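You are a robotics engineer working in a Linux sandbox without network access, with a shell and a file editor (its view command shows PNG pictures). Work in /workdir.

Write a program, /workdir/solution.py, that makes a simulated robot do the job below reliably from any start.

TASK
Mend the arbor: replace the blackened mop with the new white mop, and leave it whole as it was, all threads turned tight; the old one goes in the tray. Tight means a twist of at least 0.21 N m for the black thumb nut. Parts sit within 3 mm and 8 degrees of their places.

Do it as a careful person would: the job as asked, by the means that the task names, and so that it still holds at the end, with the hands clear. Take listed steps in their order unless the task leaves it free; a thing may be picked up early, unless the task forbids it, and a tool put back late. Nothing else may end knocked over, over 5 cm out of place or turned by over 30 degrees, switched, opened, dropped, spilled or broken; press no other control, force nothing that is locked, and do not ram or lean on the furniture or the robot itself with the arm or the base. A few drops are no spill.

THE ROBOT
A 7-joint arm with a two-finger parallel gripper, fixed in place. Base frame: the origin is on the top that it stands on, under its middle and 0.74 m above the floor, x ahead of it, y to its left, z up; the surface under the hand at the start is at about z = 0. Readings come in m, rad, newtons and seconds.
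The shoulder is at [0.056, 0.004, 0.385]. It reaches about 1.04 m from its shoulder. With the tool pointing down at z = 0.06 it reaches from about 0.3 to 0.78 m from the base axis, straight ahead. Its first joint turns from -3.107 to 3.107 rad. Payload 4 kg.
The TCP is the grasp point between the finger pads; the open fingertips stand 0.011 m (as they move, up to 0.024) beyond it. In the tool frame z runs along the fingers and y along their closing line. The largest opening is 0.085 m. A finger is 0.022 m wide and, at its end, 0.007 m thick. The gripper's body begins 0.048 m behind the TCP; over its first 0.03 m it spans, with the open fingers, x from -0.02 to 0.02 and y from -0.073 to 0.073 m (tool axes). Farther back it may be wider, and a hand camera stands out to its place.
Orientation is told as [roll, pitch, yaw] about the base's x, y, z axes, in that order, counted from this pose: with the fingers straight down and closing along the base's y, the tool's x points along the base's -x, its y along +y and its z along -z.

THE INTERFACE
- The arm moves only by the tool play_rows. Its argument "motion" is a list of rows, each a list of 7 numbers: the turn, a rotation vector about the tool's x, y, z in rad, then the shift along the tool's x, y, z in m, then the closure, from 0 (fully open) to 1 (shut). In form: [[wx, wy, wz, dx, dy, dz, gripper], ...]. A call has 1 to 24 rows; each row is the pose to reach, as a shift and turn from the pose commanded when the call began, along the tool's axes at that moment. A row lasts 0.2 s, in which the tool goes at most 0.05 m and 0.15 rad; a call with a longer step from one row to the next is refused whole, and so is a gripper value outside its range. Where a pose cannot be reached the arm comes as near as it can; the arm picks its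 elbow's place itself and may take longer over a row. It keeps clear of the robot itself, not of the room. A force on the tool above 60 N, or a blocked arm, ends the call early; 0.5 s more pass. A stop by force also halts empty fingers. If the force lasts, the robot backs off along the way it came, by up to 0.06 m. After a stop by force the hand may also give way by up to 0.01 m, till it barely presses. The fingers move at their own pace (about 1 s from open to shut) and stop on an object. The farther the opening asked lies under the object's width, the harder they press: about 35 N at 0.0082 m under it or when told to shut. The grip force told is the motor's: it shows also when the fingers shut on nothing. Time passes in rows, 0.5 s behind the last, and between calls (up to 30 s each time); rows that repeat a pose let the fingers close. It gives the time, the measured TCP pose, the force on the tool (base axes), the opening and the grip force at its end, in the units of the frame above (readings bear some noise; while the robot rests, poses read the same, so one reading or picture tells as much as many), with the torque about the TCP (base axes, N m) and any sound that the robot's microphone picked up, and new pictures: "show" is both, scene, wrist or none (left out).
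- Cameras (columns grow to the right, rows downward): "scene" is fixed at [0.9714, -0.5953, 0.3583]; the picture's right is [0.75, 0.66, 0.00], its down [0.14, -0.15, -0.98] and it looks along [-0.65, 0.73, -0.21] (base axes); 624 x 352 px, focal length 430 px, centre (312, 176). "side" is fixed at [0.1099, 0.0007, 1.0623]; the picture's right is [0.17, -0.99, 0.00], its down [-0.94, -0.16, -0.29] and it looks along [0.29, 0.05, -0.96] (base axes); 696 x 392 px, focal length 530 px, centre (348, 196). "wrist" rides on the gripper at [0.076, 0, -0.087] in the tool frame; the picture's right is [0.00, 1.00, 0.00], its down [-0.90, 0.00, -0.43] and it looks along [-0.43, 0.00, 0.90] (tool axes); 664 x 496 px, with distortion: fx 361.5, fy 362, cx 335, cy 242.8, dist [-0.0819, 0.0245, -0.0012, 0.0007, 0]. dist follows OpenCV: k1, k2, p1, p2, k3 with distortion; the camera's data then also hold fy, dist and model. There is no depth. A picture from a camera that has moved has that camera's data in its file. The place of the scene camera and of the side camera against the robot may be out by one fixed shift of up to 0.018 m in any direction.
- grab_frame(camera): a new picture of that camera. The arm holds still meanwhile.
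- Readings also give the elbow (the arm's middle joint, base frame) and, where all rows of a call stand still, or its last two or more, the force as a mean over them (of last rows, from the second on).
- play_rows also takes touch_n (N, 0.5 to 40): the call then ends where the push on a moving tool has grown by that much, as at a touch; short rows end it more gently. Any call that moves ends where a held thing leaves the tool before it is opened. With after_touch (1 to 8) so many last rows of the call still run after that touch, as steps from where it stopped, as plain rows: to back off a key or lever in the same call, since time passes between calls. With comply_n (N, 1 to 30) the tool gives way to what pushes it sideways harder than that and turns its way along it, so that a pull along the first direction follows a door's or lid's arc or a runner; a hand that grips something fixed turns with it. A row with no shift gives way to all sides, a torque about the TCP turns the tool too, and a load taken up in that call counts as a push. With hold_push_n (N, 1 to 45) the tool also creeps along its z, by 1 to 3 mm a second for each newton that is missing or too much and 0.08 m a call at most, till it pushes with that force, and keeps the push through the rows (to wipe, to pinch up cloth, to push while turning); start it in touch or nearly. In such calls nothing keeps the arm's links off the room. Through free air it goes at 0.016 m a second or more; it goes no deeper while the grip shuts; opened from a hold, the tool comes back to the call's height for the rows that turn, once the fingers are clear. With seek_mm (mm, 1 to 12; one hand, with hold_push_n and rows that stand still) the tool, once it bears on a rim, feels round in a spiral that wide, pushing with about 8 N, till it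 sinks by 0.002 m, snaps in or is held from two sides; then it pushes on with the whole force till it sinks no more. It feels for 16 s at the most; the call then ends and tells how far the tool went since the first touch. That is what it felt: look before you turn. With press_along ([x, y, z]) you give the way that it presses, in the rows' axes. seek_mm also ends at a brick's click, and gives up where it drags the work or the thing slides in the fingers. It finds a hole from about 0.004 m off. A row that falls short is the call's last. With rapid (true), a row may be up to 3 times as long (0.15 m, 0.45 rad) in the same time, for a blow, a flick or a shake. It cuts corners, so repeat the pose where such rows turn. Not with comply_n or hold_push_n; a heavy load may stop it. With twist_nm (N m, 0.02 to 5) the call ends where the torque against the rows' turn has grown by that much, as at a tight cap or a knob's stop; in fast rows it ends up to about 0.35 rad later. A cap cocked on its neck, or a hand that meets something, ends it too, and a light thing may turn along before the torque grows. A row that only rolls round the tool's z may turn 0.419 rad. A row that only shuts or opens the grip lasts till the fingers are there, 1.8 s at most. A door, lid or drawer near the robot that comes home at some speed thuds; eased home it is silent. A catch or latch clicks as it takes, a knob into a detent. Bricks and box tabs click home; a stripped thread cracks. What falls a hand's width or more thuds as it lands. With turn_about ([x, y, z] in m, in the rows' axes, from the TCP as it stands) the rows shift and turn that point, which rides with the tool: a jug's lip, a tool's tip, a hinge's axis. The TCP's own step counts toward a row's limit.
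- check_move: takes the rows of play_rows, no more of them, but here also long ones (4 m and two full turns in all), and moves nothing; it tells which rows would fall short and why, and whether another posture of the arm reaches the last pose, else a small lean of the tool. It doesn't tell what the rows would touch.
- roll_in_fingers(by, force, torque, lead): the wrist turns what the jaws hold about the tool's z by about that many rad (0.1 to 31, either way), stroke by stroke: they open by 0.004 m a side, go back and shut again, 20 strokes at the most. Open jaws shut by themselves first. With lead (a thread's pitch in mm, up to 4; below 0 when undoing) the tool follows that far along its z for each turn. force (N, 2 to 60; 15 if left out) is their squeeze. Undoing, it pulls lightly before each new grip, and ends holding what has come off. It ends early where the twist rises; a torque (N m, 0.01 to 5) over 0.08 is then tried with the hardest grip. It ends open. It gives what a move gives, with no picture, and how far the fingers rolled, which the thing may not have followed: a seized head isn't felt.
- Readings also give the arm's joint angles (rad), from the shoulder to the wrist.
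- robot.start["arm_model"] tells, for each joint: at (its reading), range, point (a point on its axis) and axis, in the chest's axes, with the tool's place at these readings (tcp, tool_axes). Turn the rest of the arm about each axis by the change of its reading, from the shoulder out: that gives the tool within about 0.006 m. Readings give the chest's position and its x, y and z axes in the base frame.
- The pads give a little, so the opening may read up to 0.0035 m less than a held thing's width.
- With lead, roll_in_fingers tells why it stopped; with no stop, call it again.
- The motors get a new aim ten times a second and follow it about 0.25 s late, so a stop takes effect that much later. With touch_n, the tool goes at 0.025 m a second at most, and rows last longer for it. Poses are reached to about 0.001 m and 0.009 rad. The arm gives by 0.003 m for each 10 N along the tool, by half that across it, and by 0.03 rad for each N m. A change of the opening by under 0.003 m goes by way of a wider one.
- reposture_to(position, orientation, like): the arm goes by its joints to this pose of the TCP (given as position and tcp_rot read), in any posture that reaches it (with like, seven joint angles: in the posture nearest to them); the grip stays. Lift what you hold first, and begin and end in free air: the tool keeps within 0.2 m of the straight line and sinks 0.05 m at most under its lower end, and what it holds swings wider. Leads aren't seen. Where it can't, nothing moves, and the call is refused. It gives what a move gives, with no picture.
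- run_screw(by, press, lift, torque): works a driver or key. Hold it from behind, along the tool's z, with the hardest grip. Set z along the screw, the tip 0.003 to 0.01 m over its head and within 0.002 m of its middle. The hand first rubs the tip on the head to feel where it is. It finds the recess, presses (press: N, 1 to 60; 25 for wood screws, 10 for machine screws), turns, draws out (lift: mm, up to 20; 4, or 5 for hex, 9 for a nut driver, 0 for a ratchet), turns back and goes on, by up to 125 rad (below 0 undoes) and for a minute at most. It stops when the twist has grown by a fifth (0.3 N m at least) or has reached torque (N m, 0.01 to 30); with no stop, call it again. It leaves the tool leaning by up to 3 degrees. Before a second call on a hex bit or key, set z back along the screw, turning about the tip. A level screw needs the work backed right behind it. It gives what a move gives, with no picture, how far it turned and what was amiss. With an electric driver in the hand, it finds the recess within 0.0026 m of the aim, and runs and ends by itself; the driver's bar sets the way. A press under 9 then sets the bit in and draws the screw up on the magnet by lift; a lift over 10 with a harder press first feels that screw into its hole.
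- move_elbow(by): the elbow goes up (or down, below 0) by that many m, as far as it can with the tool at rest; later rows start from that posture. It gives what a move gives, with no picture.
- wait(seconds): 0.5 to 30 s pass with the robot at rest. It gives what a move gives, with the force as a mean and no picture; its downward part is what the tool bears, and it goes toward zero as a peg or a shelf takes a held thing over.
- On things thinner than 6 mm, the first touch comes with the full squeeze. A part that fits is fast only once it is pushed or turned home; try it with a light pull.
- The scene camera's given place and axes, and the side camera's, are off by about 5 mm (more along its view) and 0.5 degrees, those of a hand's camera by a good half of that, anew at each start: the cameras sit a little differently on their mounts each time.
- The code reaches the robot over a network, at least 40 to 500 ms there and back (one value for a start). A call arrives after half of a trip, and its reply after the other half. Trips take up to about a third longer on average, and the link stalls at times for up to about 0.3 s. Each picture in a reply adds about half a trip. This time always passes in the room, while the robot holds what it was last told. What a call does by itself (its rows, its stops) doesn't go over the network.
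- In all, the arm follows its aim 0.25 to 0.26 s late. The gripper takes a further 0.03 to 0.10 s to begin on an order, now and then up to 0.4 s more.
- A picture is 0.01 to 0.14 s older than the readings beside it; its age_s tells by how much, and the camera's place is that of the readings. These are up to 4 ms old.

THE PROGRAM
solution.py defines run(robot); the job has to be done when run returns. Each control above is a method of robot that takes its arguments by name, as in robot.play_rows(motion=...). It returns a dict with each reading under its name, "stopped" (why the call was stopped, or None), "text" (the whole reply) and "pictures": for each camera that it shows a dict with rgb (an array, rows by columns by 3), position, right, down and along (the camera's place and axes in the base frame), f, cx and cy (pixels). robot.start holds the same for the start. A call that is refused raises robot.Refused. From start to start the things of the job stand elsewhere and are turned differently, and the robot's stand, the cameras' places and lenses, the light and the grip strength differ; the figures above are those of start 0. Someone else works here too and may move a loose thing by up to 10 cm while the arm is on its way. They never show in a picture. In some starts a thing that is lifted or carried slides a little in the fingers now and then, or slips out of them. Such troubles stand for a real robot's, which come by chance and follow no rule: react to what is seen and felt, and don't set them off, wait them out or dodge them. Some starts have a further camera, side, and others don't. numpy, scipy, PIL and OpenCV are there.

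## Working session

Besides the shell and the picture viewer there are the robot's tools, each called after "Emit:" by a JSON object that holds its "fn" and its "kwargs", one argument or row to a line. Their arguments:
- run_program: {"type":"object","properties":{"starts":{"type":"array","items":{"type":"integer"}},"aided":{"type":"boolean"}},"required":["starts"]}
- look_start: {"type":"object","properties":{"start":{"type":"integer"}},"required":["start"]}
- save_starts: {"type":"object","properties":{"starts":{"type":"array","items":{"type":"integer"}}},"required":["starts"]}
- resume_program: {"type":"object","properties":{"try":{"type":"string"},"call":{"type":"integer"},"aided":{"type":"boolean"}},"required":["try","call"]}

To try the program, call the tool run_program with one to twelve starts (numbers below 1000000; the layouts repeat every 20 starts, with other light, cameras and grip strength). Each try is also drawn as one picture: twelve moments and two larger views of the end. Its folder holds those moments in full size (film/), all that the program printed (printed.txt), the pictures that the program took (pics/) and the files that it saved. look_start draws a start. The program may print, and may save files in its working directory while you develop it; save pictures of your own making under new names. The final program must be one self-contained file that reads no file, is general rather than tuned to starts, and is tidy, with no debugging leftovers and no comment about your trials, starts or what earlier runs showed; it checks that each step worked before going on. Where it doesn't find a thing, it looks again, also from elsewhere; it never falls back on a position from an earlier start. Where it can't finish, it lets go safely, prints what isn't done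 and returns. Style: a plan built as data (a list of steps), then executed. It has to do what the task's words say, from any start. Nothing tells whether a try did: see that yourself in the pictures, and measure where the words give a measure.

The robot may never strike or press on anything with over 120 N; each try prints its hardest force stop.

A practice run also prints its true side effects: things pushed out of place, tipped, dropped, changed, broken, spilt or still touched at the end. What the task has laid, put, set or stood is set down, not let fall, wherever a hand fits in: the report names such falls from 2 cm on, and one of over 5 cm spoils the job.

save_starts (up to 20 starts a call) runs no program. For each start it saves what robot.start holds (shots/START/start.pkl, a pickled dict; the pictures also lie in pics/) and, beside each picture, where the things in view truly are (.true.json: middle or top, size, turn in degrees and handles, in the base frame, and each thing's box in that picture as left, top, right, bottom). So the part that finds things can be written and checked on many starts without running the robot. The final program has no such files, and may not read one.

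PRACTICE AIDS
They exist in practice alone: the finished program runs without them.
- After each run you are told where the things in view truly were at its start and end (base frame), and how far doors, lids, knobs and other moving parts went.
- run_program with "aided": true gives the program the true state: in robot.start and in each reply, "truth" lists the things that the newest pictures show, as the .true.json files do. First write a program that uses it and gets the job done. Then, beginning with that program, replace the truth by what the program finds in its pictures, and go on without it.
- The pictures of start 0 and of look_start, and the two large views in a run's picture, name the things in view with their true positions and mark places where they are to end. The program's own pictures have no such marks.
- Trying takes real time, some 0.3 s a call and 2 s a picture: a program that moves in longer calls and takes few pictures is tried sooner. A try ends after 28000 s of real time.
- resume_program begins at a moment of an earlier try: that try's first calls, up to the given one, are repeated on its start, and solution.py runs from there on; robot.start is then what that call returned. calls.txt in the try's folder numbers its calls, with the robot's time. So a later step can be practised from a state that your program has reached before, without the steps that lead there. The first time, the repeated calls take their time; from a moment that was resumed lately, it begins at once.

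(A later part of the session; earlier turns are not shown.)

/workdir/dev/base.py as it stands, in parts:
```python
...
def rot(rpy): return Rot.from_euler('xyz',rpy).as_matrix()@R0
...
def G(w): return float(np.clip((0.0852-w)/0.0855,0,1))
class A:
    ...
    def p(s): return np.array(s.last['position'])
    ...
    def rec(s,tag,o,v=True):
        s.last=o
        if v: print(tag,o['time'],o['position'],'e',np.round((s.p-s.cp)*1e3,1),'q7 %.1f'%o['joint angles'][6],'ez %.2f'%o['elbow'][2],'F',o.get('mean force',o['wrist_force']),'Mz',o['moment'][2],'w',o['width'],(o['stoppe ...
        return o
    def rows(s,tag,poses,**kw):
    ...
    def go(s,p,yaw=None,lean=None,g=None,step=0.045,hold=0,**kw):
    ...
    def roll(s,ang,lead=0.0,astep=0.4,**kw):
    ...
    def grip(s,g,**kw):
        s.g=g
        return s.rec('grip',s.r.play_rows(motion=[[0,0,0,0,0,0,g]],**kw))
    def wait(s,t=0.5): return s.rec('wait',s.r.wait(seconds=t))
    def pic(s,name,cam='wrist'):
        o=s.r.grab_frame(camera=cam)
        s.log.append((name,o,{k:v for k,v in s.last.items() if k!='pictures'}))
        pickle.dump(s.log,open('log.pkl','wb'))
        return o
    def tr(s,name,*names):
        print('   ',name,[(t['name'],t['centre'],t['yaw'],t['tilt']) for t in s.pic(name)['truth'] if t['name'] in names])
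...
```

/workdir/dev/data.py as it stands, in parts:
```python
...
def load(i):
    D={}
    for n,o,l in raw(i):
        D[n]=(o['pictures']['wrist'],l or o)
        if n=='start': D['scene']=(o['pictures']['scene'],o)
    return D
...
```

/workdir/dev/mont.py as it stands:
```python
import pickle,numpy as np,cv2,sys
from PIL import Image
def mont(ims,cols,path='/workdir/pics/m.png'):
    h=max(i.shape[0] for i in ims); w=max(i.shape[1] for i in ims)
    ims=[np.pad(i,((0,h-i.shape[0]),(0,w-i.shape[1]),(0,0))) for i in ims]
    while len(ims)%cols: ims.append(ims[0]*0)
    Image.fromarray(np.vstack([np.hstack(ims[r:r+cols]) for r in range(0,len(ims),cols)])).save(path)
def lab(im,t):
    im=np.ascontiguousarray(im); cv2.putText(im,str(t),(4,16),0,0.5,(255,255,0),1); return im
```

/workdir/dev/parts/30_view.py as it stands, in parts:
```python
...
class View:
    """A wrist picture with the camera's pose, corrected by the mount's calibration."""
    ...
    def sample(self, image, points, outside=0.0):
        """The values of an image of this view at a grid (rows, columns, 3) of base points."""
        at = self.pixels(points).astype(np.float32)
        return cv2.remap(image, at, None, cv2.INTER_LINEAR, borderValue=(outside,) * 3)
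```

View /workdir/pics/m.png

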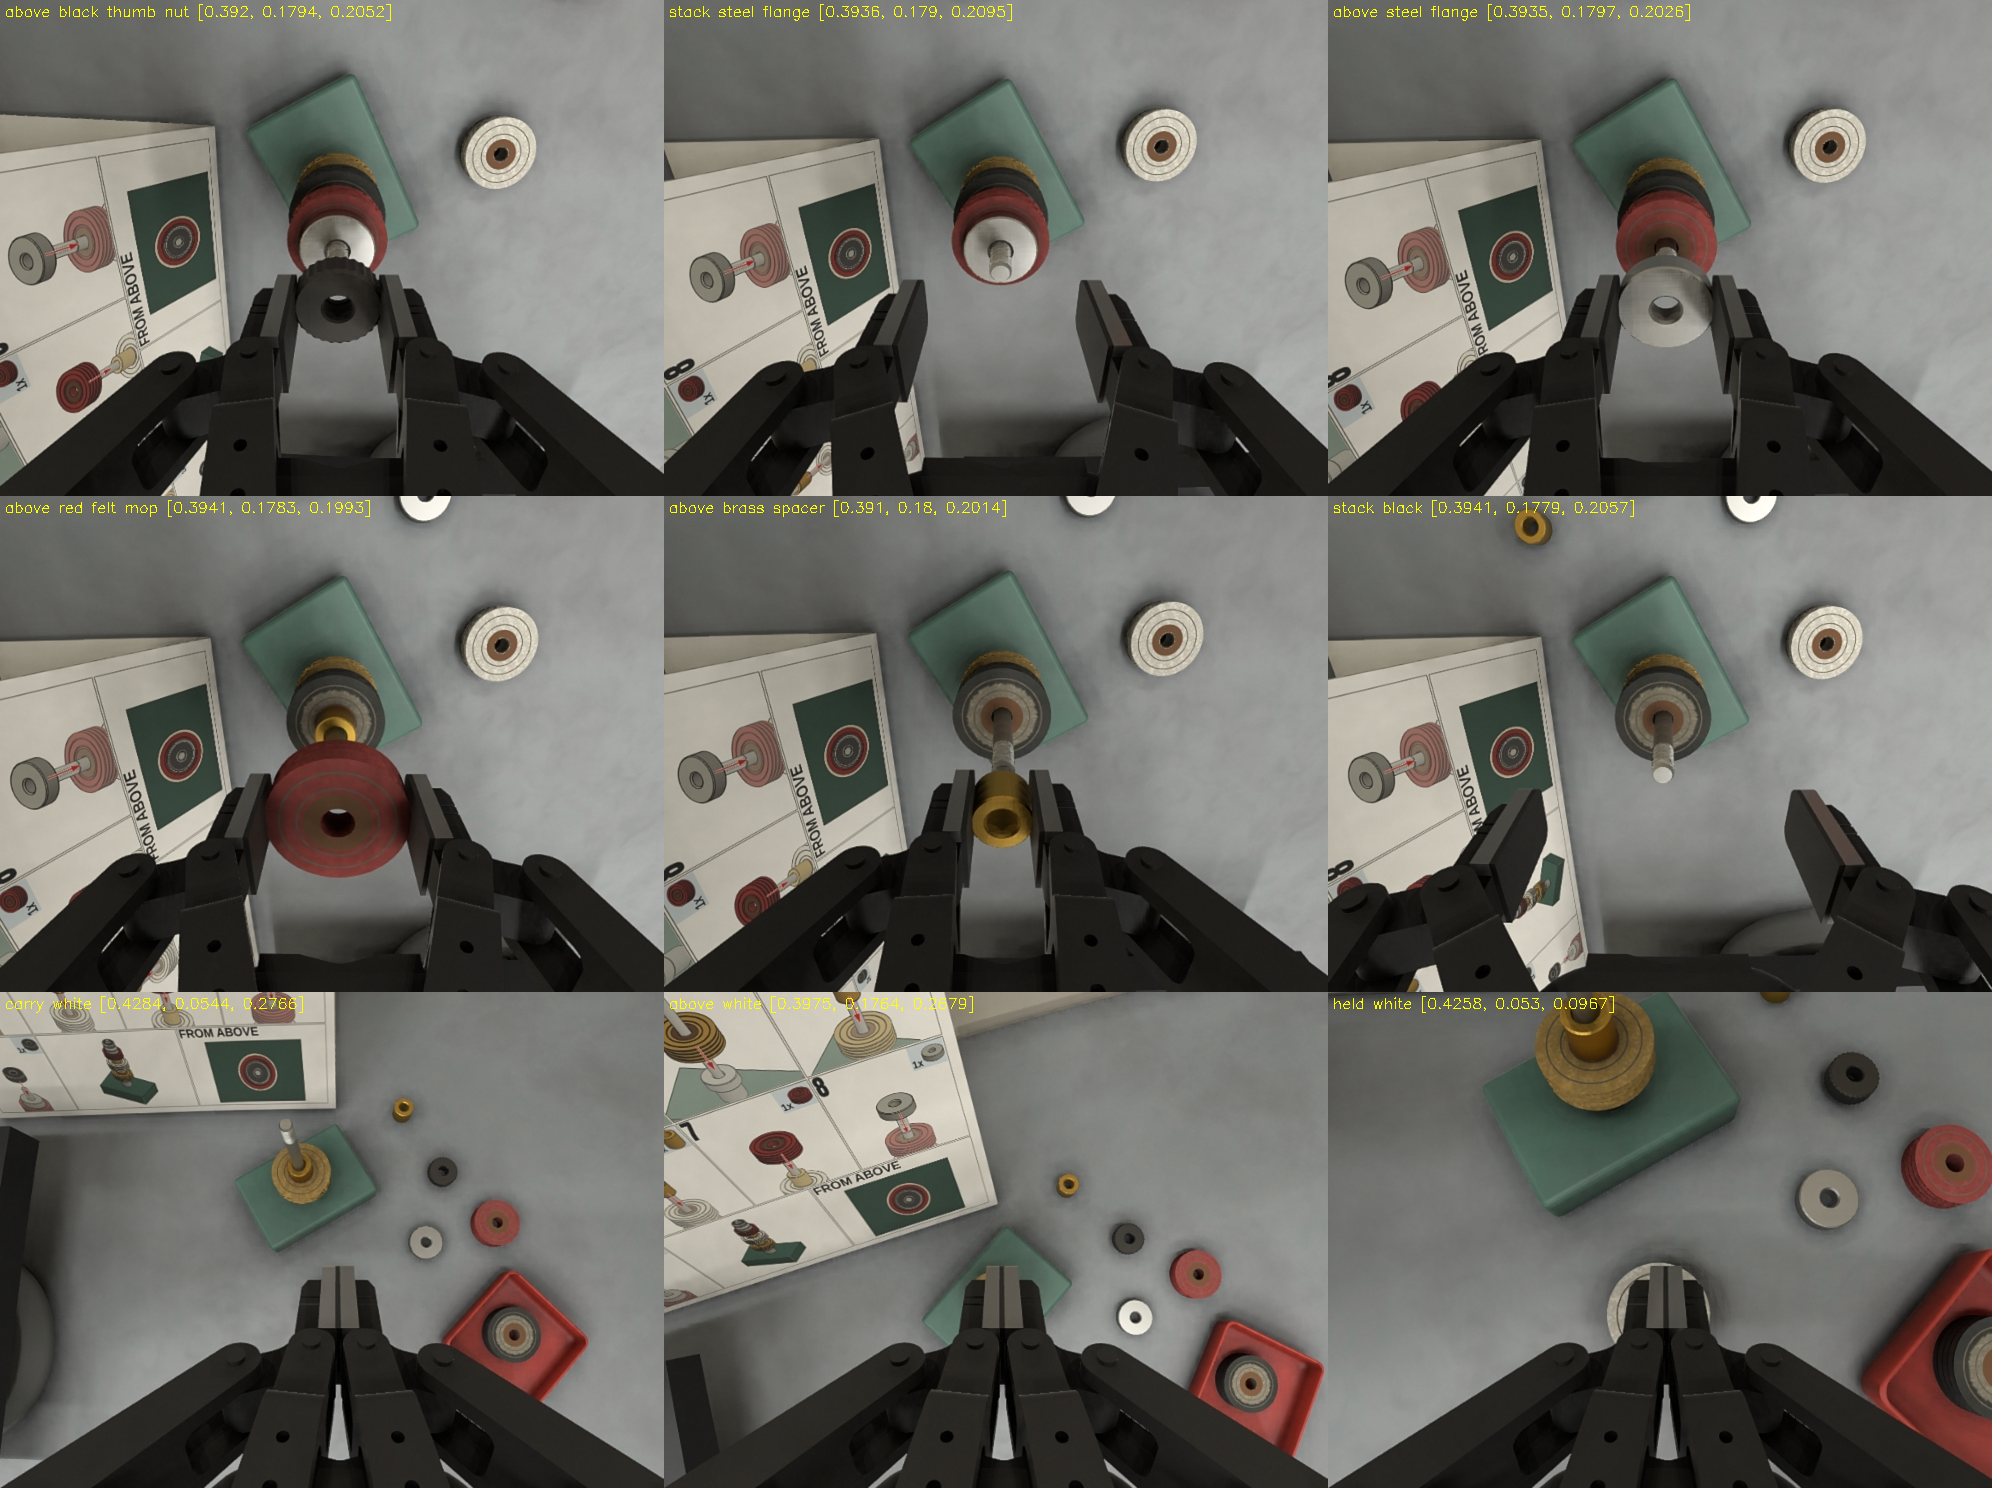

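```bash
cd /workdir && cat > dev/probe1.py <<'EOF'
def run(robot):
    a=A(robot,g=G(0.066))
    Z=lambda z:np.array([0,0,z])
    def rep(p,rel=0):
        az=np.arctan2(p[1],p[0]); yaw=az+np.pi+rel
        o=robot.reposture_to(position=p.tolist(),orientation=[0,0,float((yaw+np.pi)%(2*np.pi)-np.pi)],like=[float(az),0.6,0,1.1,0,1.4,rel])
        a.cp=p; a.yaw=yaw; a.lean=0; a.cR=rot([0,0,yaw]); a.rec('rep',o)
    W=np.array([0.421,0.053,0]); S=np.array([0.392,0.1794,0])
    rep(S+Z(0.26))
    a.go(S+Z(0.21),g=0)
    for k,d in enumerate([(0,0),(1,0),(2,0),(2,1),(2,2),(2.5,2),(3,2),(0,0),(10,0),(0,0),(0,10),(0,0)]):
        a.go(S+Z(0.21)+np.r_[d,0]/1000); a.pic('jit%d'%k)
    a.go(W+Z(0.21)); a.pic('w high')
    a.go(W+Z(0.10),g=G(.076)); a.pic('w low')
    a.go(W+Z(0.027),step=0.025); a.grip(1); a.pic('w held')
    a.go(W+Z(0.21)); a.go(S+Z(0.21)); a.tr('w above','white mop')
    for off in (0.0,0.0015,0.0025,0.0035):
        o=np.array([off,0,0])
        a.go(S+o+Z(0.198))
        a.go(S+o+Z(0.178),touch_n=4,step=0.005); a.tr('w in','white mop')
        a.go(S+o+Z(0.198))
    o=a.rows('touch',[(a.cp-Z(0.015),a.cR)],touch_n=3)
    o=a.rows('seek',[(a.cp,a.cR)]*3,hold_push_n=6,seek_mm=5); print(o['text']); a.tr('w seek','white mop')
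    a.cR=rot([0,0,a.yaw])
    a.go(a.cp*[1,1,0]+Z(0.1205),touch_n=8,step=0.005); a.tr('w down','white mop')
    a.grip(G(.07)); a.go(a.cp*[1,1,0]+Z(0.21)); a.tr('w done','white mop','arbor block')
EOF
cat dev/base.py dev/probe1.py > solution.py
```

```text
(no output)
```

Emit:
{"fn": "resume_program", "kwargs": {
  "try": "006_start0",
  "call": 138,
  "aided": true
}}

```text
start 0: the program ran to its end; ended at 252 s after 60 calls; force stops 0; side effects: none; picture: runs/011_start0/film.png
truly, at the start (base frame, m): arbor block middle [0.392, 0.18, 0.083], turned 30.0 degrees; steel flange middle [0.392, 0.18, 0.05], turned 30.0 degrees; yellow sisal mop middle [0.392, 0.18, 0.062], turned 30.0 degrees; brass spacer middle [0.392, 0.18, 0.078], turned 30.0 degrees; white mop middle [0.421, 0.053, 0.008], turned 167.0 degrees; brass spacer middle [0.392, 0.18, 0.112], turned 30.0 degrees; red felt mop middle [0.392, 0.18, 0.128], turned 30.0 degrees; steel flange middle [0.392, 0.18, 0.14], turned 30.0 degrees; black thumb nut middle [0.392, 0.18, 0.152], turned 30.0 degrees; blackened mop middle [0.392, 0.18, 0.095], turned 30.0 degrees; scrap top [0.608, 0.025, 0.004], turned -44.0 degrees
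truly, at the end (base frame, m): arbor block middle [0.392, 0.178, 0.083], turned 30.0 degrees; steel flange middle [0.392, 0.178, 0.05], turned 31.0 degrees; yellow sisal mop middle [0.392, 0.178, 0.062], turned 31.0 degrees; brass spacer middle [0.392, 0.178, 0.078], turned 31.0 degrees; white mop middle [0.391, 0.178, 0.095], turned 166.0 degrees; brass spacer middle [0.502, 0.272, 0.009], turned 33.0 degrees; red felt mop middle [0.6, 0.14, 0.007], turned 30.0 degrees; steel flange middle [0.522, 0.119, 0.005], turned 33.0 degrees; black thumb nut middle [0.543, 0.198, 0.007], turned 93.0 degrees; blackened mop middle [0.607, 0.022, 0.012], turned -43.0 degrees; scrap top [0.609, 0.013, 0.004], turned -44.0 degrees; arbor leaflet middle [0.214, 0.374, 0.133], turned 0.0 degrees; tray middle [0.609, 0.013, 0.013], turned -44.0 degrees
-0.5, 0.4] Mz 0.0 w 0.0557 stopped in row 3: the force on the tool changed by as much a 
    w in [('white mop', [0.392, 0.179, 0.172], 167.0, 0)]
go 230.4 [0.3937, 0.1787, 0.1979] e [ 0.2 -0.7 -0.1] q7 -0.3 ez 0.75 F [-0.2, 0.4, 0.3] Mz -0.04 w 0.0557  
go 231.2 [0.3946, 0.1795, 0.198] e [0.1 0.1 0. ] q7 -0.3 ez 0.75 F [-0.4, -0.7, -0.5] Mz -0.01 w 0.0557  
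go 232.3 [0.3954, 0.1787, 0.1943] e [ 0.9 -0.7  0. ] q7 -0.3 ez 0.75 F [-1.4, -0.1, 0.5] Mz 0.0 w 0.0557 stopped in row 3: the force on the tool changed by as much a 
    w in [('white mop', [0.394, 0.179, 0.174], 167.0, 0)]
go 233.2 [0.3942, 0.1778, 0.1975] e [-0.3 -1.6 -0.5] q7 -0.3 ez 0.76 F [0.3, -0.7, 0.5] Mz 0.0 w 0.0557  
go 234.0 [0.3959, 0.1778, 0.1971] e [ 0.4 -1.6 -0.9] q7 -0.3 ez 0.75 F [0.9, 0.6, 0.2] Mz 0.03 w 0.0557  
go 235.1 [0.3959, 0.1783, 0.1942] e [ 0.4 -1.1  0. ] q7 -0.3 ez 0.75 F [-0.2, -0.7, 0.3] Mz -0.01 w 0.0557 stopped in row 3: the force on the tool changed by as much a 
    w in [('white mop', [0.395, 0.178, 0.174], 167.0, 0)]
go 236.0 [0.3948, 0.1783, 0.1979] e [-0.7 -1.1 -0.1] q7 -0.3 ez 0.75 F [-0.3, -0.6, 0.3] Mz 0.01 w 0.0557  
touch 237.1 [0.3955, 0.1787, 0.1942] e [ 0.  -0.7  0. ] q7 -0.3 ez 0.75 F [0.2, -0.2, 0.2] Mz -0.02 w 0.0557 stopped in row 1: the force on the tool changed by as much a 
seek 249.3 [0.3923, 0.179, 0.1175] e [0. 0. 0.] q7 -0.4 ez 0.71 F [-0.11, -0.04, 2.3] Mz -0.01 w 0.0557  
time: 249.3
position: [0.3923, 0.179, 0.1175]
tcp_rot: [-0.007, 0.005, -2.712]
wrist_force: [0.5, -0.3, 5.0]
mean force: [-0.11, -0.04, 2.3]
moment: [-0.04, 0.03, -0.01]
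width: 0.0557
grip_force: 34.0
joint angles: [0.309, 0.677, -0.246, 2.091, 0.377, 0.408, -0.419]
elbow: [0.3127, 0.0748, 0.7137]
joints allow a turn about the tool's z of: [4.189, -4.363]
the tool went since the first touch: [-0.0034, 0.0003, -0.0765]
chest position: [0.0002, 0.0001, 0.3847]
chest axes: [[1.0, 0.0, 0.0001], [0.0, 1.0, 0.0], [-0.0001, 0.0, 1.0]]
    w seek [('white mop', [0.391, 0.179, 0.097], 167.0, 1)]
go 250.2 [0.3921, 0.1784, 0.1184] e [-0.2 -0.6 -2.1] q7 -0.4 ez 0.72 F [-0.3, -0.1, 0.4] Mz 0.02 w 0.0557  
    w down [('white mop', [0.391, 0.178, 0.098], 167.0, 1)]
grip 251.3 [0.3921, 0.1784, 0.1185] e [-0.2 -0.6 -2. ] q7 -0.4 ez 0.72 F [0.06, 0.01, 0.04] Mz -0.01 w 0.0704  
go 252.2 [0.3925, 0.1791, 0.2092] e [ 0.2  0.1 -0.8] q7 -0.3 ez 0.76 F [-0.2, 0.0, 0.6] Mz 0.01 w 0.0704  
    w done [('arbor block', [0.392, 0.178, 0.083], 30.0, 0), ('white mop', [0.391, 0.178, 0.095], 166.0, 0)]
```

```bash
cd /workdir && head -36 runs/011_start0/printed.txt | cut -c1-170; cat > /tmp/j.py <<'EOF'
import sys;sys.path.insert(0,'dev')
import pickle,numpy as np,cv2
from mont import *
CAMERA_AXES=np.array([[0,-0.903,-0.43],[1,0,0],[0,-0.43,0.903]]);CAMERA_PLACE=np.array([.076,0,-.087])
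exec(open('dev/parts/10_head.py').read());exec(open('dev/parts/30_view.py').read())
L=pickle.load(open('runs/011_start0/log.pkl','rb'))
np.set_printoptions(precision=2,suppress=True,linewidth=200)
def ortho(v,c,z,half,res):
    g=np.arange(-half,half,res); X,Y=np.meshgrid(g,g)
    return v.sample(cv2.cvtColor(v.picture['rgb'],cv2.COLOR_RGB2GRAY).astype(np.float32),np.dstack([X+c[0],Y+c[1],X*0+z]))
ref=None
for n,o,l in L:
    if not n.startswith('jit'): continue
    v=View(o['pictures']['wrist'],.085)
    a=ortho(v,(.392,.179),.166,.007,.0001); b=ortho(v,(.421,.053),.016,.035,.0004)
    if ref is None: ref=(a,b)
    out=[]
    for x,r,res in ((a,ref[0],.1),(b,ref[1],.4)):
        M=np.eye(2,3,dtype=np.float32)
        cv2.findTransformECC(r,x,M,cv2.MOTION_TRANSLATION); out.append(M[:,2]*res)
    print(n,(np.array(l['position'])-[.392,.1794,.21])*1e3,(v.tcp-[.392,.1794,.21])*1e3,l['tcp_rot'],'spindle',out[0],'white',out[1],o['pictures']['wrist']['age_s'])
print(o['pictures']['wrist'].keys(),o['pictures']['wrist']['right'],o['pictures']['wrist']['position'])
EOF
python /tmp/j.py
```

```text
rep 203.2 [0.3919, 0.1795, 0.2594] e [-0.1  0.1 -0.6] q7 -0.3 ez 0.77 F [-0.5, 0.2, 0.3] Mz 0.0 w 0.0661  
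go 204.2 [0.3913, 0.1795, 0.2092] e [-0.7  0.1 -0.8] q7 -0.3 ez 0.76 F [0.3, 0.7, 0.5] Mz 0.0 w 0.0852  
go 204.9 [0.3913, 0.1795, 0.2096] e [-0.7  0.1 -0.4] q7 -0.3 ez 0.76 F [0.2, 0.16, -0.15] Mz -0.02 w 0.0852  
go 205.8 [0.3928, 0.1791, 0.2095] e [-0.2 -0.3 -0.5] q7 -0.3 ez 0.76 F [0.2, 0.1, 0.5] Mz -0.01 w 0.0852  
go 206.7 [0.3941, 0.1791, 0.2096] e [ 0.1 -0.3 -0.4] q7 -0.3 ez 0.76 F [-0.1, 0.8, -0.7] Mz 0.01 w 0.0852  
go 207.6 [0.3941, 0.1792, 0.2096] e [ 0.1 -1.2 -0.4] q7 -0.3 ez 0.76 F [-0.4, 0.6, 0.2] Mz 0.01 w 0.0852  
go 208.4 [0.3942, 0.1807, 0.2094] e [ 0.2 -0.7 -0.6] q7 -0.3 ez 0.76 F [0.1, -0.6, 0.1] Mz 0.02 w 0.0852  
go 209.3 [0.3942, 0.1807, 0.2095] e [-0.3 -0.7 -0.5] q7 -0.3 ez 0.76 F [-0.1, 0.4, 0.4] Mz -0.01 w 0.0852  
go 210.2 [0.3949, 0.1814, 0.2095] e [-0.1  0.  -0.5] q7 -0.3 ez 0.76 F [-0.6, -0.9, -0.1] Mz 0.02 w 0.0852  
go 211.1 [0.3926, 0.1792, 0.2093] e [ 0.6 -0.2 -0.7] q7 -0.3 ez 0.76 F [0.9, 0.4, 0.3] Mz -0.04 w 0.0852  
go 211.9 [0.403, 0.1793, 0.2094] e [ 1.  -0.1 -0.6] q7 -0.3 ez 0.76 F [-0.5, -0.2, -0.9] Mz -0.02 w 0.0852  
go 212.8 [0.3931, 0.1799, 0.2104] e [1.1 0.5 0.4] q7 -0.3 ez 0.76 F [0.6, -0.6, -0.1] Mz 0.01 w 0.0852  
go 213.7 [0.3937, 0.1894, 0.2091] e [ 1.7  0.  -0.9] q7 -0.4 ez 0.76 F [0.3, 0.0, -0.5] Mz 0.0 w 0.0852  
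go 214.6 [0.3925, 0.1798, 0.2092] e [ 0.5  0.4 -0.8] q7 -0.3 ez 0.76 F [0.1, -0.9, 0.2] Mz -0.03 w 0.0852  
go 216.6 [0.4163, 0.0549, 0.2104] e [-4.7  1.9  0.4] q7 0.0 ez 0.76 F [-0.2, -0.4, 0.6] Mz 0.0 w 0.0852  
go 218.7 [0.4179, 0.0552, 0.0993] e [-3.1  2.2 -0.7] q7 -0.1 ez 0.70 F [1.0, -0.1, -0.4] Mz 0.0 w 0.0763  
go 219.9 [0.4217, 0.0534, 0.0282] e [0.7 0.4 1.2] q7 -0.1 ez 0.65 F [-0.3, -0.3, 0.5] Mz -0.01 w 0.0763  
grip 221.3 [0.4216, 0.0532, 0.0285] e [0.6 0.2 1.5] q7 -0.1 ez 0.65 F [-0.06, -0.04, 0.22] Mz 0.04 w 0.0557  
go 223.0 [0.4239, 0.0509, 0.2092] e [ 2.9 -2.1 -0.8] q7 0.0 ez 0.76 F [-0.2, 0.1, -0.4] Mz 0.0 w 0.0557  
go 224.2 [0.3936, 0.1775, 0.2108] e [ 1.6 -1.9  0.8] q7 -0.3 ez 0.76 F [-0.3, -0.2, 0.2] Mz 0.02 w 0.0557  
    w above [('white mop', [0.393, 0.177, 0.19], 167.0, 0)]
go 225.0 [0.3931, 0.177, 0.199] e [ 1.1 -2.4  1. ] q7 -0.3 ez 0.75 F [0.7, 0.2, -0.4] Mz 0.03 w 0.0557  
go 226.6 [0.3917, 0.1789, 0.1793] e [-0.3 -0.5  1.3] q7 -0.4 ez 0.75 F [1.0, -0.6, -0.3] Mz 0.01 w 0.0557  
    w in [('white mop', [0.391, 0.178, 0.159], 167.0, 0)]
go 227.5 [0.3909, 0.1779, 0.1999] e [-1.1 -1.5  1.9] q7 -0.3 ez 0.75 F [-0.1, 0.0, 0.4] Mz 0.02 w 0.0557  
go 228.2 [0.3934, 0.1786, 0.1998] e [-0.1 -0.8  1.8] q7 -0.3 ez 0.75 F [-0.3, -0.5, -0.4] Mz -0.05 w 0.0557  
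go 229.5 [0.3932, 0.179, 0.1927] e [-0.3 -0.4  0. ] q7 -0.4 ez 0.75 F [-1.0, -0.5, 0.4] Mz 0.0 w 0.0557 stopped in row 3: the force on the tool changed by as much a 
    w in [('white mop', [0.392, 0.179, 0.172], 167.0, 0)]
go 230.4 [0.3937, 0.1787, 0.1979] e [ 0.2 -0.7 -0.1] q7 -0.3 ez 0.75 F [-0.2, 0.4, 0.3] Mz -0.04 w 0.0557  
go 231.2 [0.3946, 0.1795, 0.198] e [0.1 0.1 0. ] q7 -0.3 ez 0.75 F [-0.4, -0.7, -0.5] Mz -0.01 w 0.0557  
go 232.3 [0.3954, 0.1787, 0.1943] e [ 0.9 -0.7  0. ] q7 -0.3 ez 0.75 F [-1.4, -0.1, 0.5] Mz 0.0 w 0.0557 stopped in row 3: the force on the tool changed by as much a 
    w in [('white mop', [0.394, 0.179, 0.174], 167.0, 0)]
go 233.2 [0.3942, 0.1778, 0.1975] e [-0.3 -1.6 -0.5] q7 -0.3 ez 0.76 F [0.3, -0.7, 0.5] Mz 0.0 w 0.0557  
go 234.0 [0.3959, 0.1778, 0.1971] e [ 0.4 -1.6 -0.9] q7 -0.3 ez 0.75 F [0.9, 0.6, 0.2] Mz 0.03 w 0.0557  
go 235.1 [0.3959, 0.1783, 0.1942] e [ 0.4 -1.1  0. ] q7 -0.3 ez 0.75 F [-0.2, -0.7, 0.3] Mz -0.01 w 0.0557 stopped in row 3: the force on the tool changed by as much a 
    w in [('white mop', [0.395, 0.178, 0.174], 167.0, 0)]
jit0 [-0.7  0.1 -0.4] [ 0.63  0.43 -1.43] [-0.002, -0.002, -2.714] spindle [0. 0.] white [-0. -0.] 0.051
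jit1 [ 0.8 -0.3 -0.5] [ 2.23  0.14 -1.43] [-0.002, -0.002, -2.714] spindle [ 0.23 -0.14] white [ 0.21 -0.14] 0.034
jit2 [ 2.1 -0.3 -0.4] [ 3.62  0.24 -1.43] [-0.002, -0.002, -2.714] spindle [0.21 0.03] white [0.24 0.  ] 0.05
jit3 [ 2.1 -0.2 -0.4] [ 3.54  0.23 -1.44] [-0.002, -0.002, -2.714] spindle [0.19 0.02] white [ 0.2  -0.01] 0.023
jit4 [ 2.2  1.3 -0.6] [ 3.6   1.65 -1.51] [-0.002, -0.002, -2.714] spindle [0.19 0.06] white [0.14 0.06] 0.029
jit5 [ 2.2  1.3 -0.5] [ 3.61  1.56 -1.42] [-0.002, -0.002, -2.714] spindle [ 0.15 -0.04] white [ 0.12 -0.04] 0.046
jit6 [ 2.9  2.  -0.5] [ 4.31  2.33 -1.51] [-0.002, -0.002, -2.714] spindle [0.16 0.07] white [ 0.09 -0.05] 0.029
jit7 [ 0.6 -0.2 -0.7] [ 1.95  0.04 -1.55] [-0.002, -0.002, -2.714] spindle [ 0.02 -0.26] white [-0.03 -0.3 ] 0.035
jit8 [11.  -0.1 -0.6] [12.31  0.28 -1.45] [-0.004, -0.003, -2.716] spindle [0.25 0.02] white [ 0.03 -0.07] 0.042
jit9 [1.1 0.5 0.4] [ 3.01  0.96 -0.66] [-0.002, -0.002, -2.714] spindle [0.17 0.07] white [0.18 0.05] 0.025
jit10 [ 1.7 10.  -0.9] [ 3.03 10.32 -1.83] [-0.002, -0.002, -2.714] spindle [-0.05  0.37] white [-0.07  0.19] 0.051
jit11 [ 0.5  0.4 -0.8] [ 2.07  0.55 -1.97] [-0.004, -0.002, -2.714] spindle [ 0.11 -0.1 ] white [ 0.13 -0.09] 0.024
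dict_keys(['position', 'right', 'down', 'along', 'f', 'cx', 'cy', 'fy', 'dist', 'model', 'age_s', 'rgb']) [ 0.42 -0.91 -0.01] [0.46 0.21 0.3 ]
```

```bash
cd /workdir && cat > dev/probe2.py <<'EOF'
def run(robot):
    a=A(robot,g=G(0.07))
    Z=lambda z:np.array([0,0,z])
    def rep(p,rel=0):
        az=np.arctan2(p[1],p[0]); yaw=az+np.pi+rel
        o=robot.reposture_to(position=p.tolist(),orientation=[0,0,float((yaw+np.pi)%(2*np.pi)-np.pi)],like=[float(az),0.6,0,1.1,0,1.4,rel])
        a.cp=p; a.yaw=yaw; a.lean=0; a.cR=rot([0,0,yaw]); a.rec('rep',o)
    S=np.array([0.3915,0.1782,0])
    rep(S+Z(0.24))
    for name,P,d,h,zs in (('brass spacer',(.502,.272),.022,.018,.103),('red felt mop',(.6,.14),.05,.014,.121),('steel flange',(.522,.119),.036,.01,.135),('black thumb nut',(.543,.198),.031,.014,.154)):
        P=np.r_[P,0]; print('==',name)
        a.go(P+Z(0.21),g=G(d+.02)); a.wait(); a.wait()
        a.go(P+Z(0.07)); a.go(a.cp,hold=2); a.pic(name+' low')
        zg={.022:.0265,.05:.0245,.036:.0255,.031:.027}[d]
        a.go(P+Z(zg),step=0.015); a.grip(1); a.pic(name+' held')
        a.go(P+Z(0.21)); a.go(S+Z(0.21),step=0.03,hold=2); a.tr(name+' above',name)
        a.go(S+Z(.166+zg+.004),step=0.005)
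        o=a.go(S+Z(zs+zg-.003),touch_n=6,step=0.005); a.tr(name+' in',name)
        if a.p[2]>zs+zg+.004:
            o=a.rows('seek',[(a.cp,a.cR)]*3,hold_push_n=6,seek_mm=4); a.tr(name+' seek',name); a.cR=rot([0,0,a.yaw])
        if d==.031: break
        a.grip(G(d+.014)); a.go(a.cp*[1,1,0]+Z(0.21)); a.tr(name+' done',name,'arbor block')
EOF
cat dev/base.py dev/probe2.py > solution.py
```

```text
(no output)
```

Emit:
{"fn": "resume_program", "kwargs": {
  "try": "011_start0",
  "call": 198,
  "aided": true
}}

```text
start 0: the program ran to its end; ended at 328 s after 72 calls; force stops 0; side effects: ar nut is still touched; picture: runs/012_start0/film.png
truly, at the start (base frame, m): arbor block middle [0.392, 0.18, 0.083], turned 30.0 degrees; steel flange middle [0.392, 0.18, 0.05], turned 30.0 degrees; yellow sisal mop middle [0.392, 0.18, 0.062], turned 30.0 degrees; brass spacer middle [0.392, 0.18, 0.078], turned 30.0 degrees; white mop middle [0.421, 0.053, 0.008], turned 167.0 degrees; brass spacer middle [0.392, 0.18, 0.112], turned 30.0 degrees; red felt mop middle [0.392, 0.18, 0.128], turned 30.0 degrees; steel flange middle [0.392, 0.18, 0.14], turned 30.0 degrees; black thumb nut middle [0.392, 0.18, 0.152], turned 30.0 degrees; blackened mop middle [0.392, 0.18, 0.095], turned 30.0 degrees; scrap top [0.608, 0.025, 0.004], turned -44.0 degrees
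truly, at the end (base frame, m): arbor block middle [0.392, 0.178, 0.083], turned 30.0 degrees; steel flange middle [0.392, 0.179, 0.05], turned 31.0 degrees; yellow sisal mop middle [0.392, 0.179, 0.062], turned 31.0 degrees; brass spacer middle [0.392, 0.179, 0.078], turned 31.0 degrees; white mop middle [0.392, 0.179, 0.095], turned 166.0 degrees; brass spacer middle [0.391, 0.178, 0.112], turned 32.0 degrees; red felt mop middle [0.392, 0.178, 0.128], turned 31.0 degrees; steel flange middle [0.391, 0.178, 0.14], turned 33.0 degrees; black thumb nut middle [0.391, 0.178, 0.161], turned 96.0 degrees; blackened mop middle [0.607, 0.022, 0.012], turned -43.0 degrees; scrap top [0.609, 0.013, 0.004], turned -44.0 degrees; arbor leaflet middle [0.214, 0.374, 0.133], turned 0.0 degrees; tray middle [0.609, 0.013, 0.013], turned -44.0 degrees
  1.8] q7 -0.3 ez 0.76 F [-0.42, 0.26, -0.68] Mz 0.0 w 0.0352  
    steel flange above [('steel flange', [0.39, 0.18, 0.19], 33.0, 0)]
go 304.6 [0.3902, 0.1789, 0.1954] e [-1.3  0.7 -0.1] q7 -0.3 ez 0.75 F [1.0, 0.6, -1.0] Mz 0.02 w 0.0352  
go 307.1 [0.391, 0.1784, 0.1612] e [-0.5  0.2  0. ] q7 -0.3 ez 0.74 F [0.2, 0.2, 0.4] Mz -0.01 w 0.0352 stopped in row 8: the force on the tool changed by as much a 
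    steel flange in [('steel flange', [0.391, 0.178, 0.14], 33.0, 0)]
grip 308.3 [0.391, 0.1784, 0.1611] e [-0.5  0.2 -0.1] q7 -0.3 ez 0.74 F [-0.17, -0.12, 0.16] Mz -0.03 w 0.0503  
go 309.3 [0.3925, 0.1772, 0.2102] e [ 1.  -1.   0.2] q7 -0.3 ez 0.76 F [-1.2, 0.7, -0.5] Mz -0.01 w 0.0503  
    steel flange done [('arbor block', [0.392, 0.178, 0.083], 30.0, 0), ('steel flange', [0.391, 0.178, 0.14], 33.0, 0)]
== black thumb nut
go 310.9 [0.5417, 0.1985, 0.2072] e [-1.3  0.5 -2.8] q7 -0.1 ez 0.70 F [0.5, -0.1, 0.4] Mz 0.0 w 0.0503  
wait 312.0 [0.541, 0.1989, 0.2078] e [-2.   0.9 -2.2] q7 -0.2 ez 0.70 F [-0.1, -0.03, -0.25] Mz 0.0 w 0.0503  
wait 313.1 [0.541, 0.1989, 0.2077] e [-2.   0.9 -2.3] q7 -0.2 ez 0.70 F [0.21, -0.37, -0.16] Mz 0.04 w 0.0503  
go 314.4 [0.5464, 0.1963, 0.0695] e [ 3.4 -1.7 -0.5] q7 -0.2 ez 0.63 F [0.3, -0.3, -0.6] Mz 0.04 w 0.0503  
go 315.6 [0.5459, 0.1962, 0.0696] e [ 2.9 -1.8 -0.4] q7 -0.2 ez 0.63 F [0.01, 0.2, -0.05] Mz 0.03 w 0.0503  
go 316.9 [0.546, 0.198, 0.0267] e [ 3.   0.  -0.3] q7 -0.2 ez 0.60 F [-0.4, 0.7, 0.1] Mz -0.02 w 0.0503  
grip 318.1 [0.5459, 0.1979, 0.0273] e [ 2.9 -0.1  0.3] q7 -0.2 ez 0.60 F [-0.16, -0.01, -0.04] Mz 0.0 w 0.0306  
go 319.9 [0.5425, 0.1946, 0.2125] e [-0.5 -3.4  2.5] q7 -0.1 ez 0.70 F [-0.3, 0.4, -0.7] Mz 0.01 w 0.0306  
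go 322.1 [0.3894, 0.1785, 0.2099] e [-2.1  0.3 -0.1] q7 -0.3 ez 0.76 F [-0.39, 0.11, -0.54] Mz -0.02 w 0.0306  
    black thumb nut above [('black thumb nut', [0.388, 0.178, 0.19], 94.0, 0)]
go 323.4 [0.3901, 0.1788, 0.1973] e [-1.4  0.6  0.3] q7 -0.3 ez 0.76 F [-0.8, 0.3, -0.8] Mz 0.01 w 0.0306  
go 324.5 [0.3912, 0.1783, 0.1929] e [-0.3  0.1  0. ] q7 -0.3 ez 0.76 F [0.0, -0.2, 0.4] Mz 0.0 w 0.0306 stopped in row 3: the force on the tool changed by as much a 
    black thumb nut in [('black thumb nut', [0.389, 0.177, 0.173], 94.0, 0)]
seek 328.2 [0.3931, 0.1791, 0.1811] e [0. 0. 0.] q7 -0.3 ez 0.75 F [-0.15, -0.54, 3.06] Mz 0.0 w 0.0304 stopped in row 3: it sank and bears again, or is held from t 
    black thumb nut seek [('black thumb nut', [0.391, 0.178, 0.161], 96.0, 0)]
```

```bash
cd /workdir && head -54 runs/012_start0/printed.txt | cut -c1-140; tail -2 runs/012_start0/calls.txt
```

```text
rep 248.7 [0.3918, 0.1787, 0.2403] e [0.3 0.5 0.3] q7 -0.3 ez 0.77 F [-0.8, 0.1, 0.2] Mz -0.01 w 0.0703  
== brass spacer
go 250.1 [0.5035, 0.2695, 0.2086] e [ 1.5 -2.5 -1.4] q7 -0.3 ez 0.70 F [-0.2, 0.0, 0.2] Mz 0.02 w 0.0425  
wait 251.1 [0.5032, 0.2691, 0.2091] e [ 1.2 -2.9 -0.9] q7 -0.3 ez 0.70 F [-0.03, 0.04, 0.1] Mz -0.04 w 0.0425  
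wait 252.2 [0.5032, 0.2691, 0.209] e [ 1.2 -2.9 -1. ] q7 -0.3 ez 0.70 F [-0.01, -0.17, 0.01] Mz -0.04 w 0.0425  
go 253.6 [0.5027, 0.271, 0.0711] e [ 0.7 -1.   1.1] q7 -0.4 ez 0.63 F [0.6, -0.2, 0.8] Mz -0.03 w 0.0425  
go 254.7 [0.5023, 0.2709, 0.0706] e [ 0.3 -1.1  0.6] q7 -0.4 ez 0.63 F [0.07, 0.09, 0.1] Mz 0.02 w 0.0425  
go 256.0 [0.5034, 0.2718, 0.0271] e [ 1.4 -0.2  0.6] q7 -0.4 ez 0.60 F [0.2, -0.5, 0.3] Mz 0.02 w 0.0425  
grip 257.4 [0.5031, 0.2716, 0.0272] e [ 1.1 -0.4  0.7] q7 -0.4 ez 0.60 F [0.18, 0.19, -0.09] Mz 0.02 w 0.0214  
go 259.2 [0.5017, 0.2704, 0.2104] e [-0.3 -1.6  0.4] q7 -0.3 ez 0.70 F [-0.3, 0.4, -1.1] Mz 0.0 w 0.0214  
go 261.1 [0.3914, 0.1807, 0.209] e [-0.1  2.5 -1. ] q7 -0.3 ez 0.76 F [-0.2, -0.15, -0.34] Mz 0.01 w 0.0214  
    brass spacer above [('brass spacer', [0.392, 0.179, 0.078], 31.0, 0), ('brass spacer', [0.391, 0.181, 0.191], 32.0, 0)]
go 262.4 [0.3911, 0.179, 0.1954] e [-0.4  0.8 -1.1] q7 -0.3 ez 0.75 F [-0.3, -0.9, -0.6] Mz -0.01 w 0.0214  
go 266.3 [0.3917, 0.1785, 0.13] e [0.2 0.3 0. ] q7 -0.4 ez 0.72 F [1.0, 0.2, -0.4] Mz 0.02 w 0.0214 stopped in row 15: the force on the tool
    brass spacer in [('brass spacer', [0.392, 0.179, 0.078], 31.0, 0), ('brass spacer', [0.391, 0.178, 0.112], 32.0, 0)]
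grip 267.5 [0.3917, 0.1785, 0.13] e [0.2 0.3 0. ] q7 -0.4 ez 0.72 F [0.18, 0.31, 0.05] Mz 0.01 w 0.0364  
go 268.5 [0.389, 0.1795, 0.2087] e [-2.5  1.3 -1.3] q7 -0.3 ez 0.76 F [0.2, 0.1, 0.3] Mz -0.01 w 0.0364  
    brass spacer done [('arbor block', [0.392, 0.178, 0.083], 30.0, 0), ('brass spacer', [0.392, 0.179, 0.078], 31.0, 0), ('brass spacer', [
== red felt mop
go 270.3 [0.603, 0.1419, 0.2078] e [ 3.   1.9 -2.2] q7 -0.0 ez 0.68 F [-0.2, 0.2, 0.9] Mz -0.01 w 0.0704  
wait 271.4 [0.6027, 0.1418, 0.2081] e [ 2.7  1.8 -1.9] q7 -0.0 ez 0.68 F [-0.17, 0.14, 0.24] Mz 0.03 w 0.0704  
wait 272.4 [0.6027, 0.1418, 0.208] e [ 2.7  1.8 -2. ] q7 -0.0 ez 0.68 F [-0.12, -0.09, 0.16] Mz 0.04 w 0.0704  
go 273.8 [0.6004, 0.1396, 0.0684] e [ 0.4 -0.4 -1.6] q7 -0.1 ez 0.61 F [-0.2, 0.5, 0.2] Mz 0.05 w 0.0704  
go 275.0 [0.6, 0.1398, 0.0685] e [ 0.  -0.2 -1.5] q7 -0.1 ez 0.61 F [-0.1, 0.14, 0.01] Mz 0.0 w 0.0704  
go 276.5 [0.5994, 0.1403, 0.0246] e [-0.6  0.3  0.1] q7 -0.1 ez 0.58 F [0.7, -0.1, -0.6] Mz -0.02 w 0.0704  
grip 278.3 [0.5997, 0.1399, 0.0252] e [-0.3 -0.1  0.7] q7 -0.1 ez 0.58 F [-0.05, 0.06, 0.18] Mz -0.03 w 0.0495  
go 280.8 [0.6022, 0.1407, 0.2077] e [ 2.2  0.7 -2.3] q7 -0.0 ez 0.68 F [0.5, 0.5, -0.5] Mz 0.02 w 0.0495  
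go 284.1 [0.3944, 0.1771, 0.2091] e [ 2.9 -1.1 -0.9] q7 -0.3 ez 0.76 F [-0.2, 0.22, -0.23] Mz -0.02 w 0.0495  
    red felt mop above [('red felt mop', [0.395, 0.177, 0.191], 31.0, 0)]
go 285.6 [0.393, 0.1767, 0.1929] e [ 1.5 -1.5 -1.6] q7 -0.3 ez 0.75 F [-0.1, -0.4, -0.5] Mz 0.02 w 0.0495  
go 288.5 [0.3918, 0.1783, 0.1461] e [0.3 0.1 0. ] q7 -0.4 ez 0.73 F [-0.3, 0.6, 0.7] Mz 0.0 w 0.0495 stopped in row 11: the force on the too
    red felt mop in [('red felt mop', [0.392, 0.178, 0.128], 31.0, 0)]
grip 289.6 [0.3918, 0.1783, 0.146] e [ 0.3  0.1 -0.1] q7 -0.4 ez 0.73 F [-0.27, -0.04, -0.01] Mz 0.01 w 0.0644  
go 290.6 [0.3925, 0.1795, 0.2101] e [1.  1.3 0.1] q7 -0.3 ez 0.76 F [-0.7, 0.2, 0.5] Mz 0.02 w 0.0644  
    red felt mop done [('arbor block', [0.392, 0.178, 0.083], 30.0, 0), ('red felt mop', [0.392, 0.178, 0.128], 31.0, 0)]
== steel flange
go 292.2 [0.5225, 0.1172, 0.209] e [ 0.5 -1.8 -1. ] q7 -0.0 ez 0.72 F [-0.3, 0.1, 0.2] Mz -0.01 w 0.0562  
wait 293.3 [0.5222, 0.1175, 0.2094] e [ 0.2 -1.5 -0.6] q7 -0.0 ez 0.72 F [-0.07, 0.11, -0.27] Mz 0.0 w 0.0562  
wait 294.3 [0.5222, 0.1175, 0.2093] e [ 0.2 -1.5 -0.7] q7 -0.0 ez 0.72 F [0.2, 0.22, 0.35] Mz 0.01 w 0.0562  
go 295.7 [0.5227, 0.1206, 0.0706] e [0.7 1.6 0.6] q7 -0.1 ez 0.65 F [0.4, -0.7, 1.0] Mz 0.0 w 0.0566  
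go 296.9 [0.5227, 0.1206, 0.0706] e [0.7 1.6 0.6] q7 -0.1 ez 0.65 F [0.17, 0.1, -0.15] Mz 0.01 w 0.0565  
go 298.3 [0.5224, 0.12, 0.0263] e [0.4 1.  0.8] q7 -0.1 ez 0.62 F [-0.3, 0.5, 0.0] Mz -0.02 w 0.0565  
grip 299.7 [0.5224, 0.1198, 0.0265] e [0.4 0.8 1. ] q7 -0.1 ez 0.62 F [-0.14, -0.14, -0.01] Mz -0.01 w 0.0357  
go 301.4 [0.5243, 0.1193, 0.2092] e [ 2.3  0.3 -0.8] q7 -0.0 ez 0.72 F [0.4, -1.1, -1.4] Mz 0.01 w 0.0352  
go 303.3 [0.3899, 0.1802, 0.2118] e [-1.6  2.   1.8] q7 -0.3 ez 0.76 F [-0.42, 0.26, -0.68] Mz 0.0 w 0.0352  
    steel flange above [('steel flange', [0.39, 0.18, 0.19], 33.0, 0)]
go 304.6 [0.3902, 0.1789, 0.1954] e [-1.3  0.7 -0.1] q7 -0.3 ez 0.75 F [1.0, 0.6, -1.0] Mz 0.02 w 0.0352  
go 307.1 [0.391, 0.1784, 0.1612] e [-0.5  0.2  0. ] q7 -0.3 ez 0.74 F [0.2, 0.2, 0.4] Mz -0.01 w 0.0352 stopped in row 8: the force on the t
    steel flange in [('steel flange', [0.391, 0.178, 0.14], 33.0, 0)]
grip 308.3 [0.391, 0.1784, 0.1611] e [-0.5  0.2 -0.1] q7 -0.3 ez 0.74 F [-0.17, -0.12, 0.16] Mz -0.03 w 0.0503  
go 309.3 [0.3925, 0.1772, 0.2102] e [ 1.  -1.   0.2] q7 -0.3 ez 0.76 F [-1.2, 0.7, -0.5] Mz -0.01 w 0.0503  
    steel flange done [('arbor block', [0.392, 0.178, 0.083], 30.0, 0), ('steel flange', [0.391, 0.178, 0.14], 33.0, 0)]
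== black thumb nut
go 310.9 [0.5417, 0.1985, 0.2072] e [-1.3  0.5 -2.8] q7 -0.1 ez 0.70 F [0.5, -0.1, 0.4] Mz 0.0 w 0.0503  
269 328.2 s play_rows
270 328.2 s grab_frame
```

```bash
cd /workdir && cat > dev/probe3.py <<'EOF'
def run(robot):
    a=A(robot,g=1)
    Z=lambda z:np.array([0,0,z])
    a.cR=rot([0,0,a.yaw])
    N='black thumb nut'
    S=np.array([0.3915,0.1782,0])
    a.roll(2.2,lead=0.0015,twist_nm=0.15); a.tr('s',N)
    for k in range(9):
        a.grip(G(0.042))
        a.roll(-5)
        if k==0: a.go(S+Z(a.cp[2]-0.0015),step=0.0005)
        a.grip(G(0.02))
        o=a.roll(5,lead=0.0015,twist_nm=0.15); a.tr('s',N)
        if o['stopped']: print(o['text']); break
    a.wait(1)
EOF
cat dev/base.py dev/probe3.py > solution.py
```

```text
(no output)
```

Emit:
{"fn": "resume_program", "kwargs": {
  "try": "012_start0",
  "call": 269,
  "aided": true
}}

```text
start 0: the program ran to its end; ended at 451 s after 49 calls; force stops 0; side effects: none; picture: runs/013_start0/film.png
truly, at the start (base frame, m): arbor block middle [0.392, 0.18, 0.083], turned 30.0 degrees; steel flange middle [0.392, 0.18, 0.05], turned 30.0 degrees; yellow sisal mop middle [0.392, 0.18, 0.062], turned 30.0 degrees; brass spacer middle [0.392, 0.18, 0.078], turned 30.0 degrees; white mop middle [0.421, 0.053, 0.008], turned 167.0 degrees; brass spacer middle [0.392, 0.18, 0.112], turned 30.0 degrees; red felt mop middle [0.392, 0.18, 0.128], turned 30.0 degrees; steel flange middle [0.392, 0.18, 0.14], turned 30.0 degrees; black thumb nut middle [0.392, 0.18, 0.152], turned 30.0 degrees; blackened mop middle [0.392, 0.18, 0.095], turned 30.0 degrees; scrap top [0.608, 0.025, 0.004], turned -44.0 degrees
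truly, at the end (base frame, m): arbor block middle [0.392, 0.178, 0.083], turned 30.0 degrees; steel flange middle [0.392, 0.179, 0.05], turned 31.0 degrees; yellow sisal mop middle [0.392, 0.179, 0.062], turned 31.0 degrees; brass spacer middle [0.392, 0.179, 0.078], turned 31.0 degrees; white mop middle [0.392, 0.179, 0.095], turned 166.0 degrees; brass spacer middle [0.391, 0.178, 0.112], turned 32.0 degrees; red felt mop middle [0.392, 0.178, 0.128], turned 32.0 degrees; steel flange middle [0.522, 0.119, 0.005], turned 33.0 degrees; black thumb nut middle [0.543, 0.198, 0.007], turned 93.0 degrees; blackened mop middle [0.607, 0.022, 0.012], turned -43.0 degrees; scrap top [0.609, 0.013, 0.004], turned -44.0 degrees; arbor leaflet middle [0.214, 0.374, 0.133], turned 0.0 degrees; tray middle [0.609, 0.013, 0.013], turned -44.0 degrees
.8 ez 0.67 F [0.1, 0.4, -1.3] Mz 0.01 w 0.0416  
grip 400.3 [0.3924, 0.1799, 0.1804] e [ 0.9  1.7 -2.3] q7 1.8 ez 0.67 F [-0.13, -0.13, 0.16] Mz -0.03 w 0.0196  
roll5.00 405.4 [0.3916, 0.1792, 0.1794] e [ 0.1  1.  -2.1] q7 -1.4 ez 0.69 F [-0.1, -0.4, -0.4] Mz 0.02 w 0.0196  
    s [('black thumb nut', [0.543, 0.198, 0.007], 93.0, 0)]
grip 406.6 [0.3917, 0.1793, 0.1795] e [ 0.2  1.1 -2. ] q7 -1.4 ez 0.69 F [-0.23, -0.11, 0.12] Mz -0.01 w 0.0418  
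roll-5.00 411.6 [0.3917, 0.1796, 0.1795] e [ 0.2  1.4 -2. ] q7 1.7 ez 0.64 F [0.0, -1.0, -0.6] Mz -0.03 w 0.0418  
grip 412.8 [0.3917, 0.1797, 0.1794] e [ 0.2  1.5 -2.1] q7 1.7 ez 0.64 F [-0.21, 0.02, 0.13] Mz 0.02 w 0.0198  
roll5.00 416.9 [0.3918, 0.1798, 0.1788] e [ 0.3  1.6 -1.5] q7 -1.2 ez 0.65 F [-0.2, 0.6, -1.1] Mz -0.01 w 0.0198  
    s [('black thumb nut', [0.543, 0.198, 0.007], 93.0, 0)]
grip 418.2 [0.3918, 0.1794, 0.1785] e [ 0.3  1.2 -1.8] q7 -1.2 ez 0.65 F [0.08, -0.35, -0.03] Mz -0.01 w 0.0416  
roll-5.00 422.3 [0.3928, 0.1804, 0.1786] e [ 1.3  2.2 -1.7] q7 1.7 ez 0.62 F [0.0, -0.3, 0.3] Mz 0.02 w 0.0416  
grip 423.4 [0.3927, 0.1805, 0.1786] e [ 1.2  2.3 -1.7] q7 1.7 ez 0.63 F [0.26, 0.14, 0.13] Mz 0.03 w 0.0197  
roll5.00 427.7 [0.3922, 0.1802, 0.1763] e [ 0.7  2.  -2.8] q7 -1.3 ez 0.67 F [-0.3, -0.5, 0.4] Mz -0.01 w 0.0197  
    s [('black thumb nut', [0.543, 0.198, 0.007], 93.0, 0)]
grip 429.0 [0.3921, 0.1799, 0.1762] e [ 0.6  1.7 -2.9] q7 -1.3 ez 0.67 F [-0.1, 0.11, 0.13] Mz -0.01 w 0.0428  
roll-5.00 433.2 [0.3918, 0.1792, 0.1772] e [ 0.3  1.  -1.9] q7 1.7 ez 0.62 F [0.0, 0.2, 0.3] Mz -0.02 w 0.0428  
grip 434.4 [0.3916, 0.1792, 0.1772] e [ 0.1  1.  -1.9] q7 1.7 ez 0.63 F [-0.17, -0.01, 0.04] Mz 0.01 w 0.0197  
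roll5.00 438.7 [0.3929, 0.1802, 0.1754] e [ 1.4  2.  -2.5] q7 -1.3 ez 0.67 F [-0.5, -0.4, 0.4] Mz 0.02 w 0.0197  
    s [('black thumb nut', [0.543, 0.198, 0.007], 93.0, 0)]
grip 440.0 [0.3927, 0.18, 0.1754] e [ 1.2  1.8 -2.5] q7 -1.3 ez 0.67 F [-0.07, 0.08, -0.08] Mz -0.01 w 0.0428  
roll-5.00 444.2 [0.3929, 0.1791, 0.1766] e [ 1.4  0.9 -1.3] q7 1.8 ez 0.67 F [0.3, -0.1, -1.0] Mz -0.04 w 0.0428  
grip 445.3 [0.3926, 0.1795, 0.1763] e [ 1.1  1.3 -1.6] q7 1.8 ez 0.67 F [-0.11, -0.18, -0.25] Mz 0.0 w 0.0197  
roll5.00 449.6 [0.3923, 0.1802, 0.1736] e [ 0.8  2.  -3.1] q7 -1.2 ez 0.65 F [0.4, -0.3, 0.3] Mz 0.0 w 0.0197  
    s [('black thumb nut', [0.543, 0.198, 0.007], 93.0, 0)]
wait 451.3 [0.3923, 0.1802, 0.1736] e [ 0.8  2.  -3.1] q7 -1.2 ez 0.65 F [-0.02, 0.01, -0.01] Mz -0.01 w 0.0197
```

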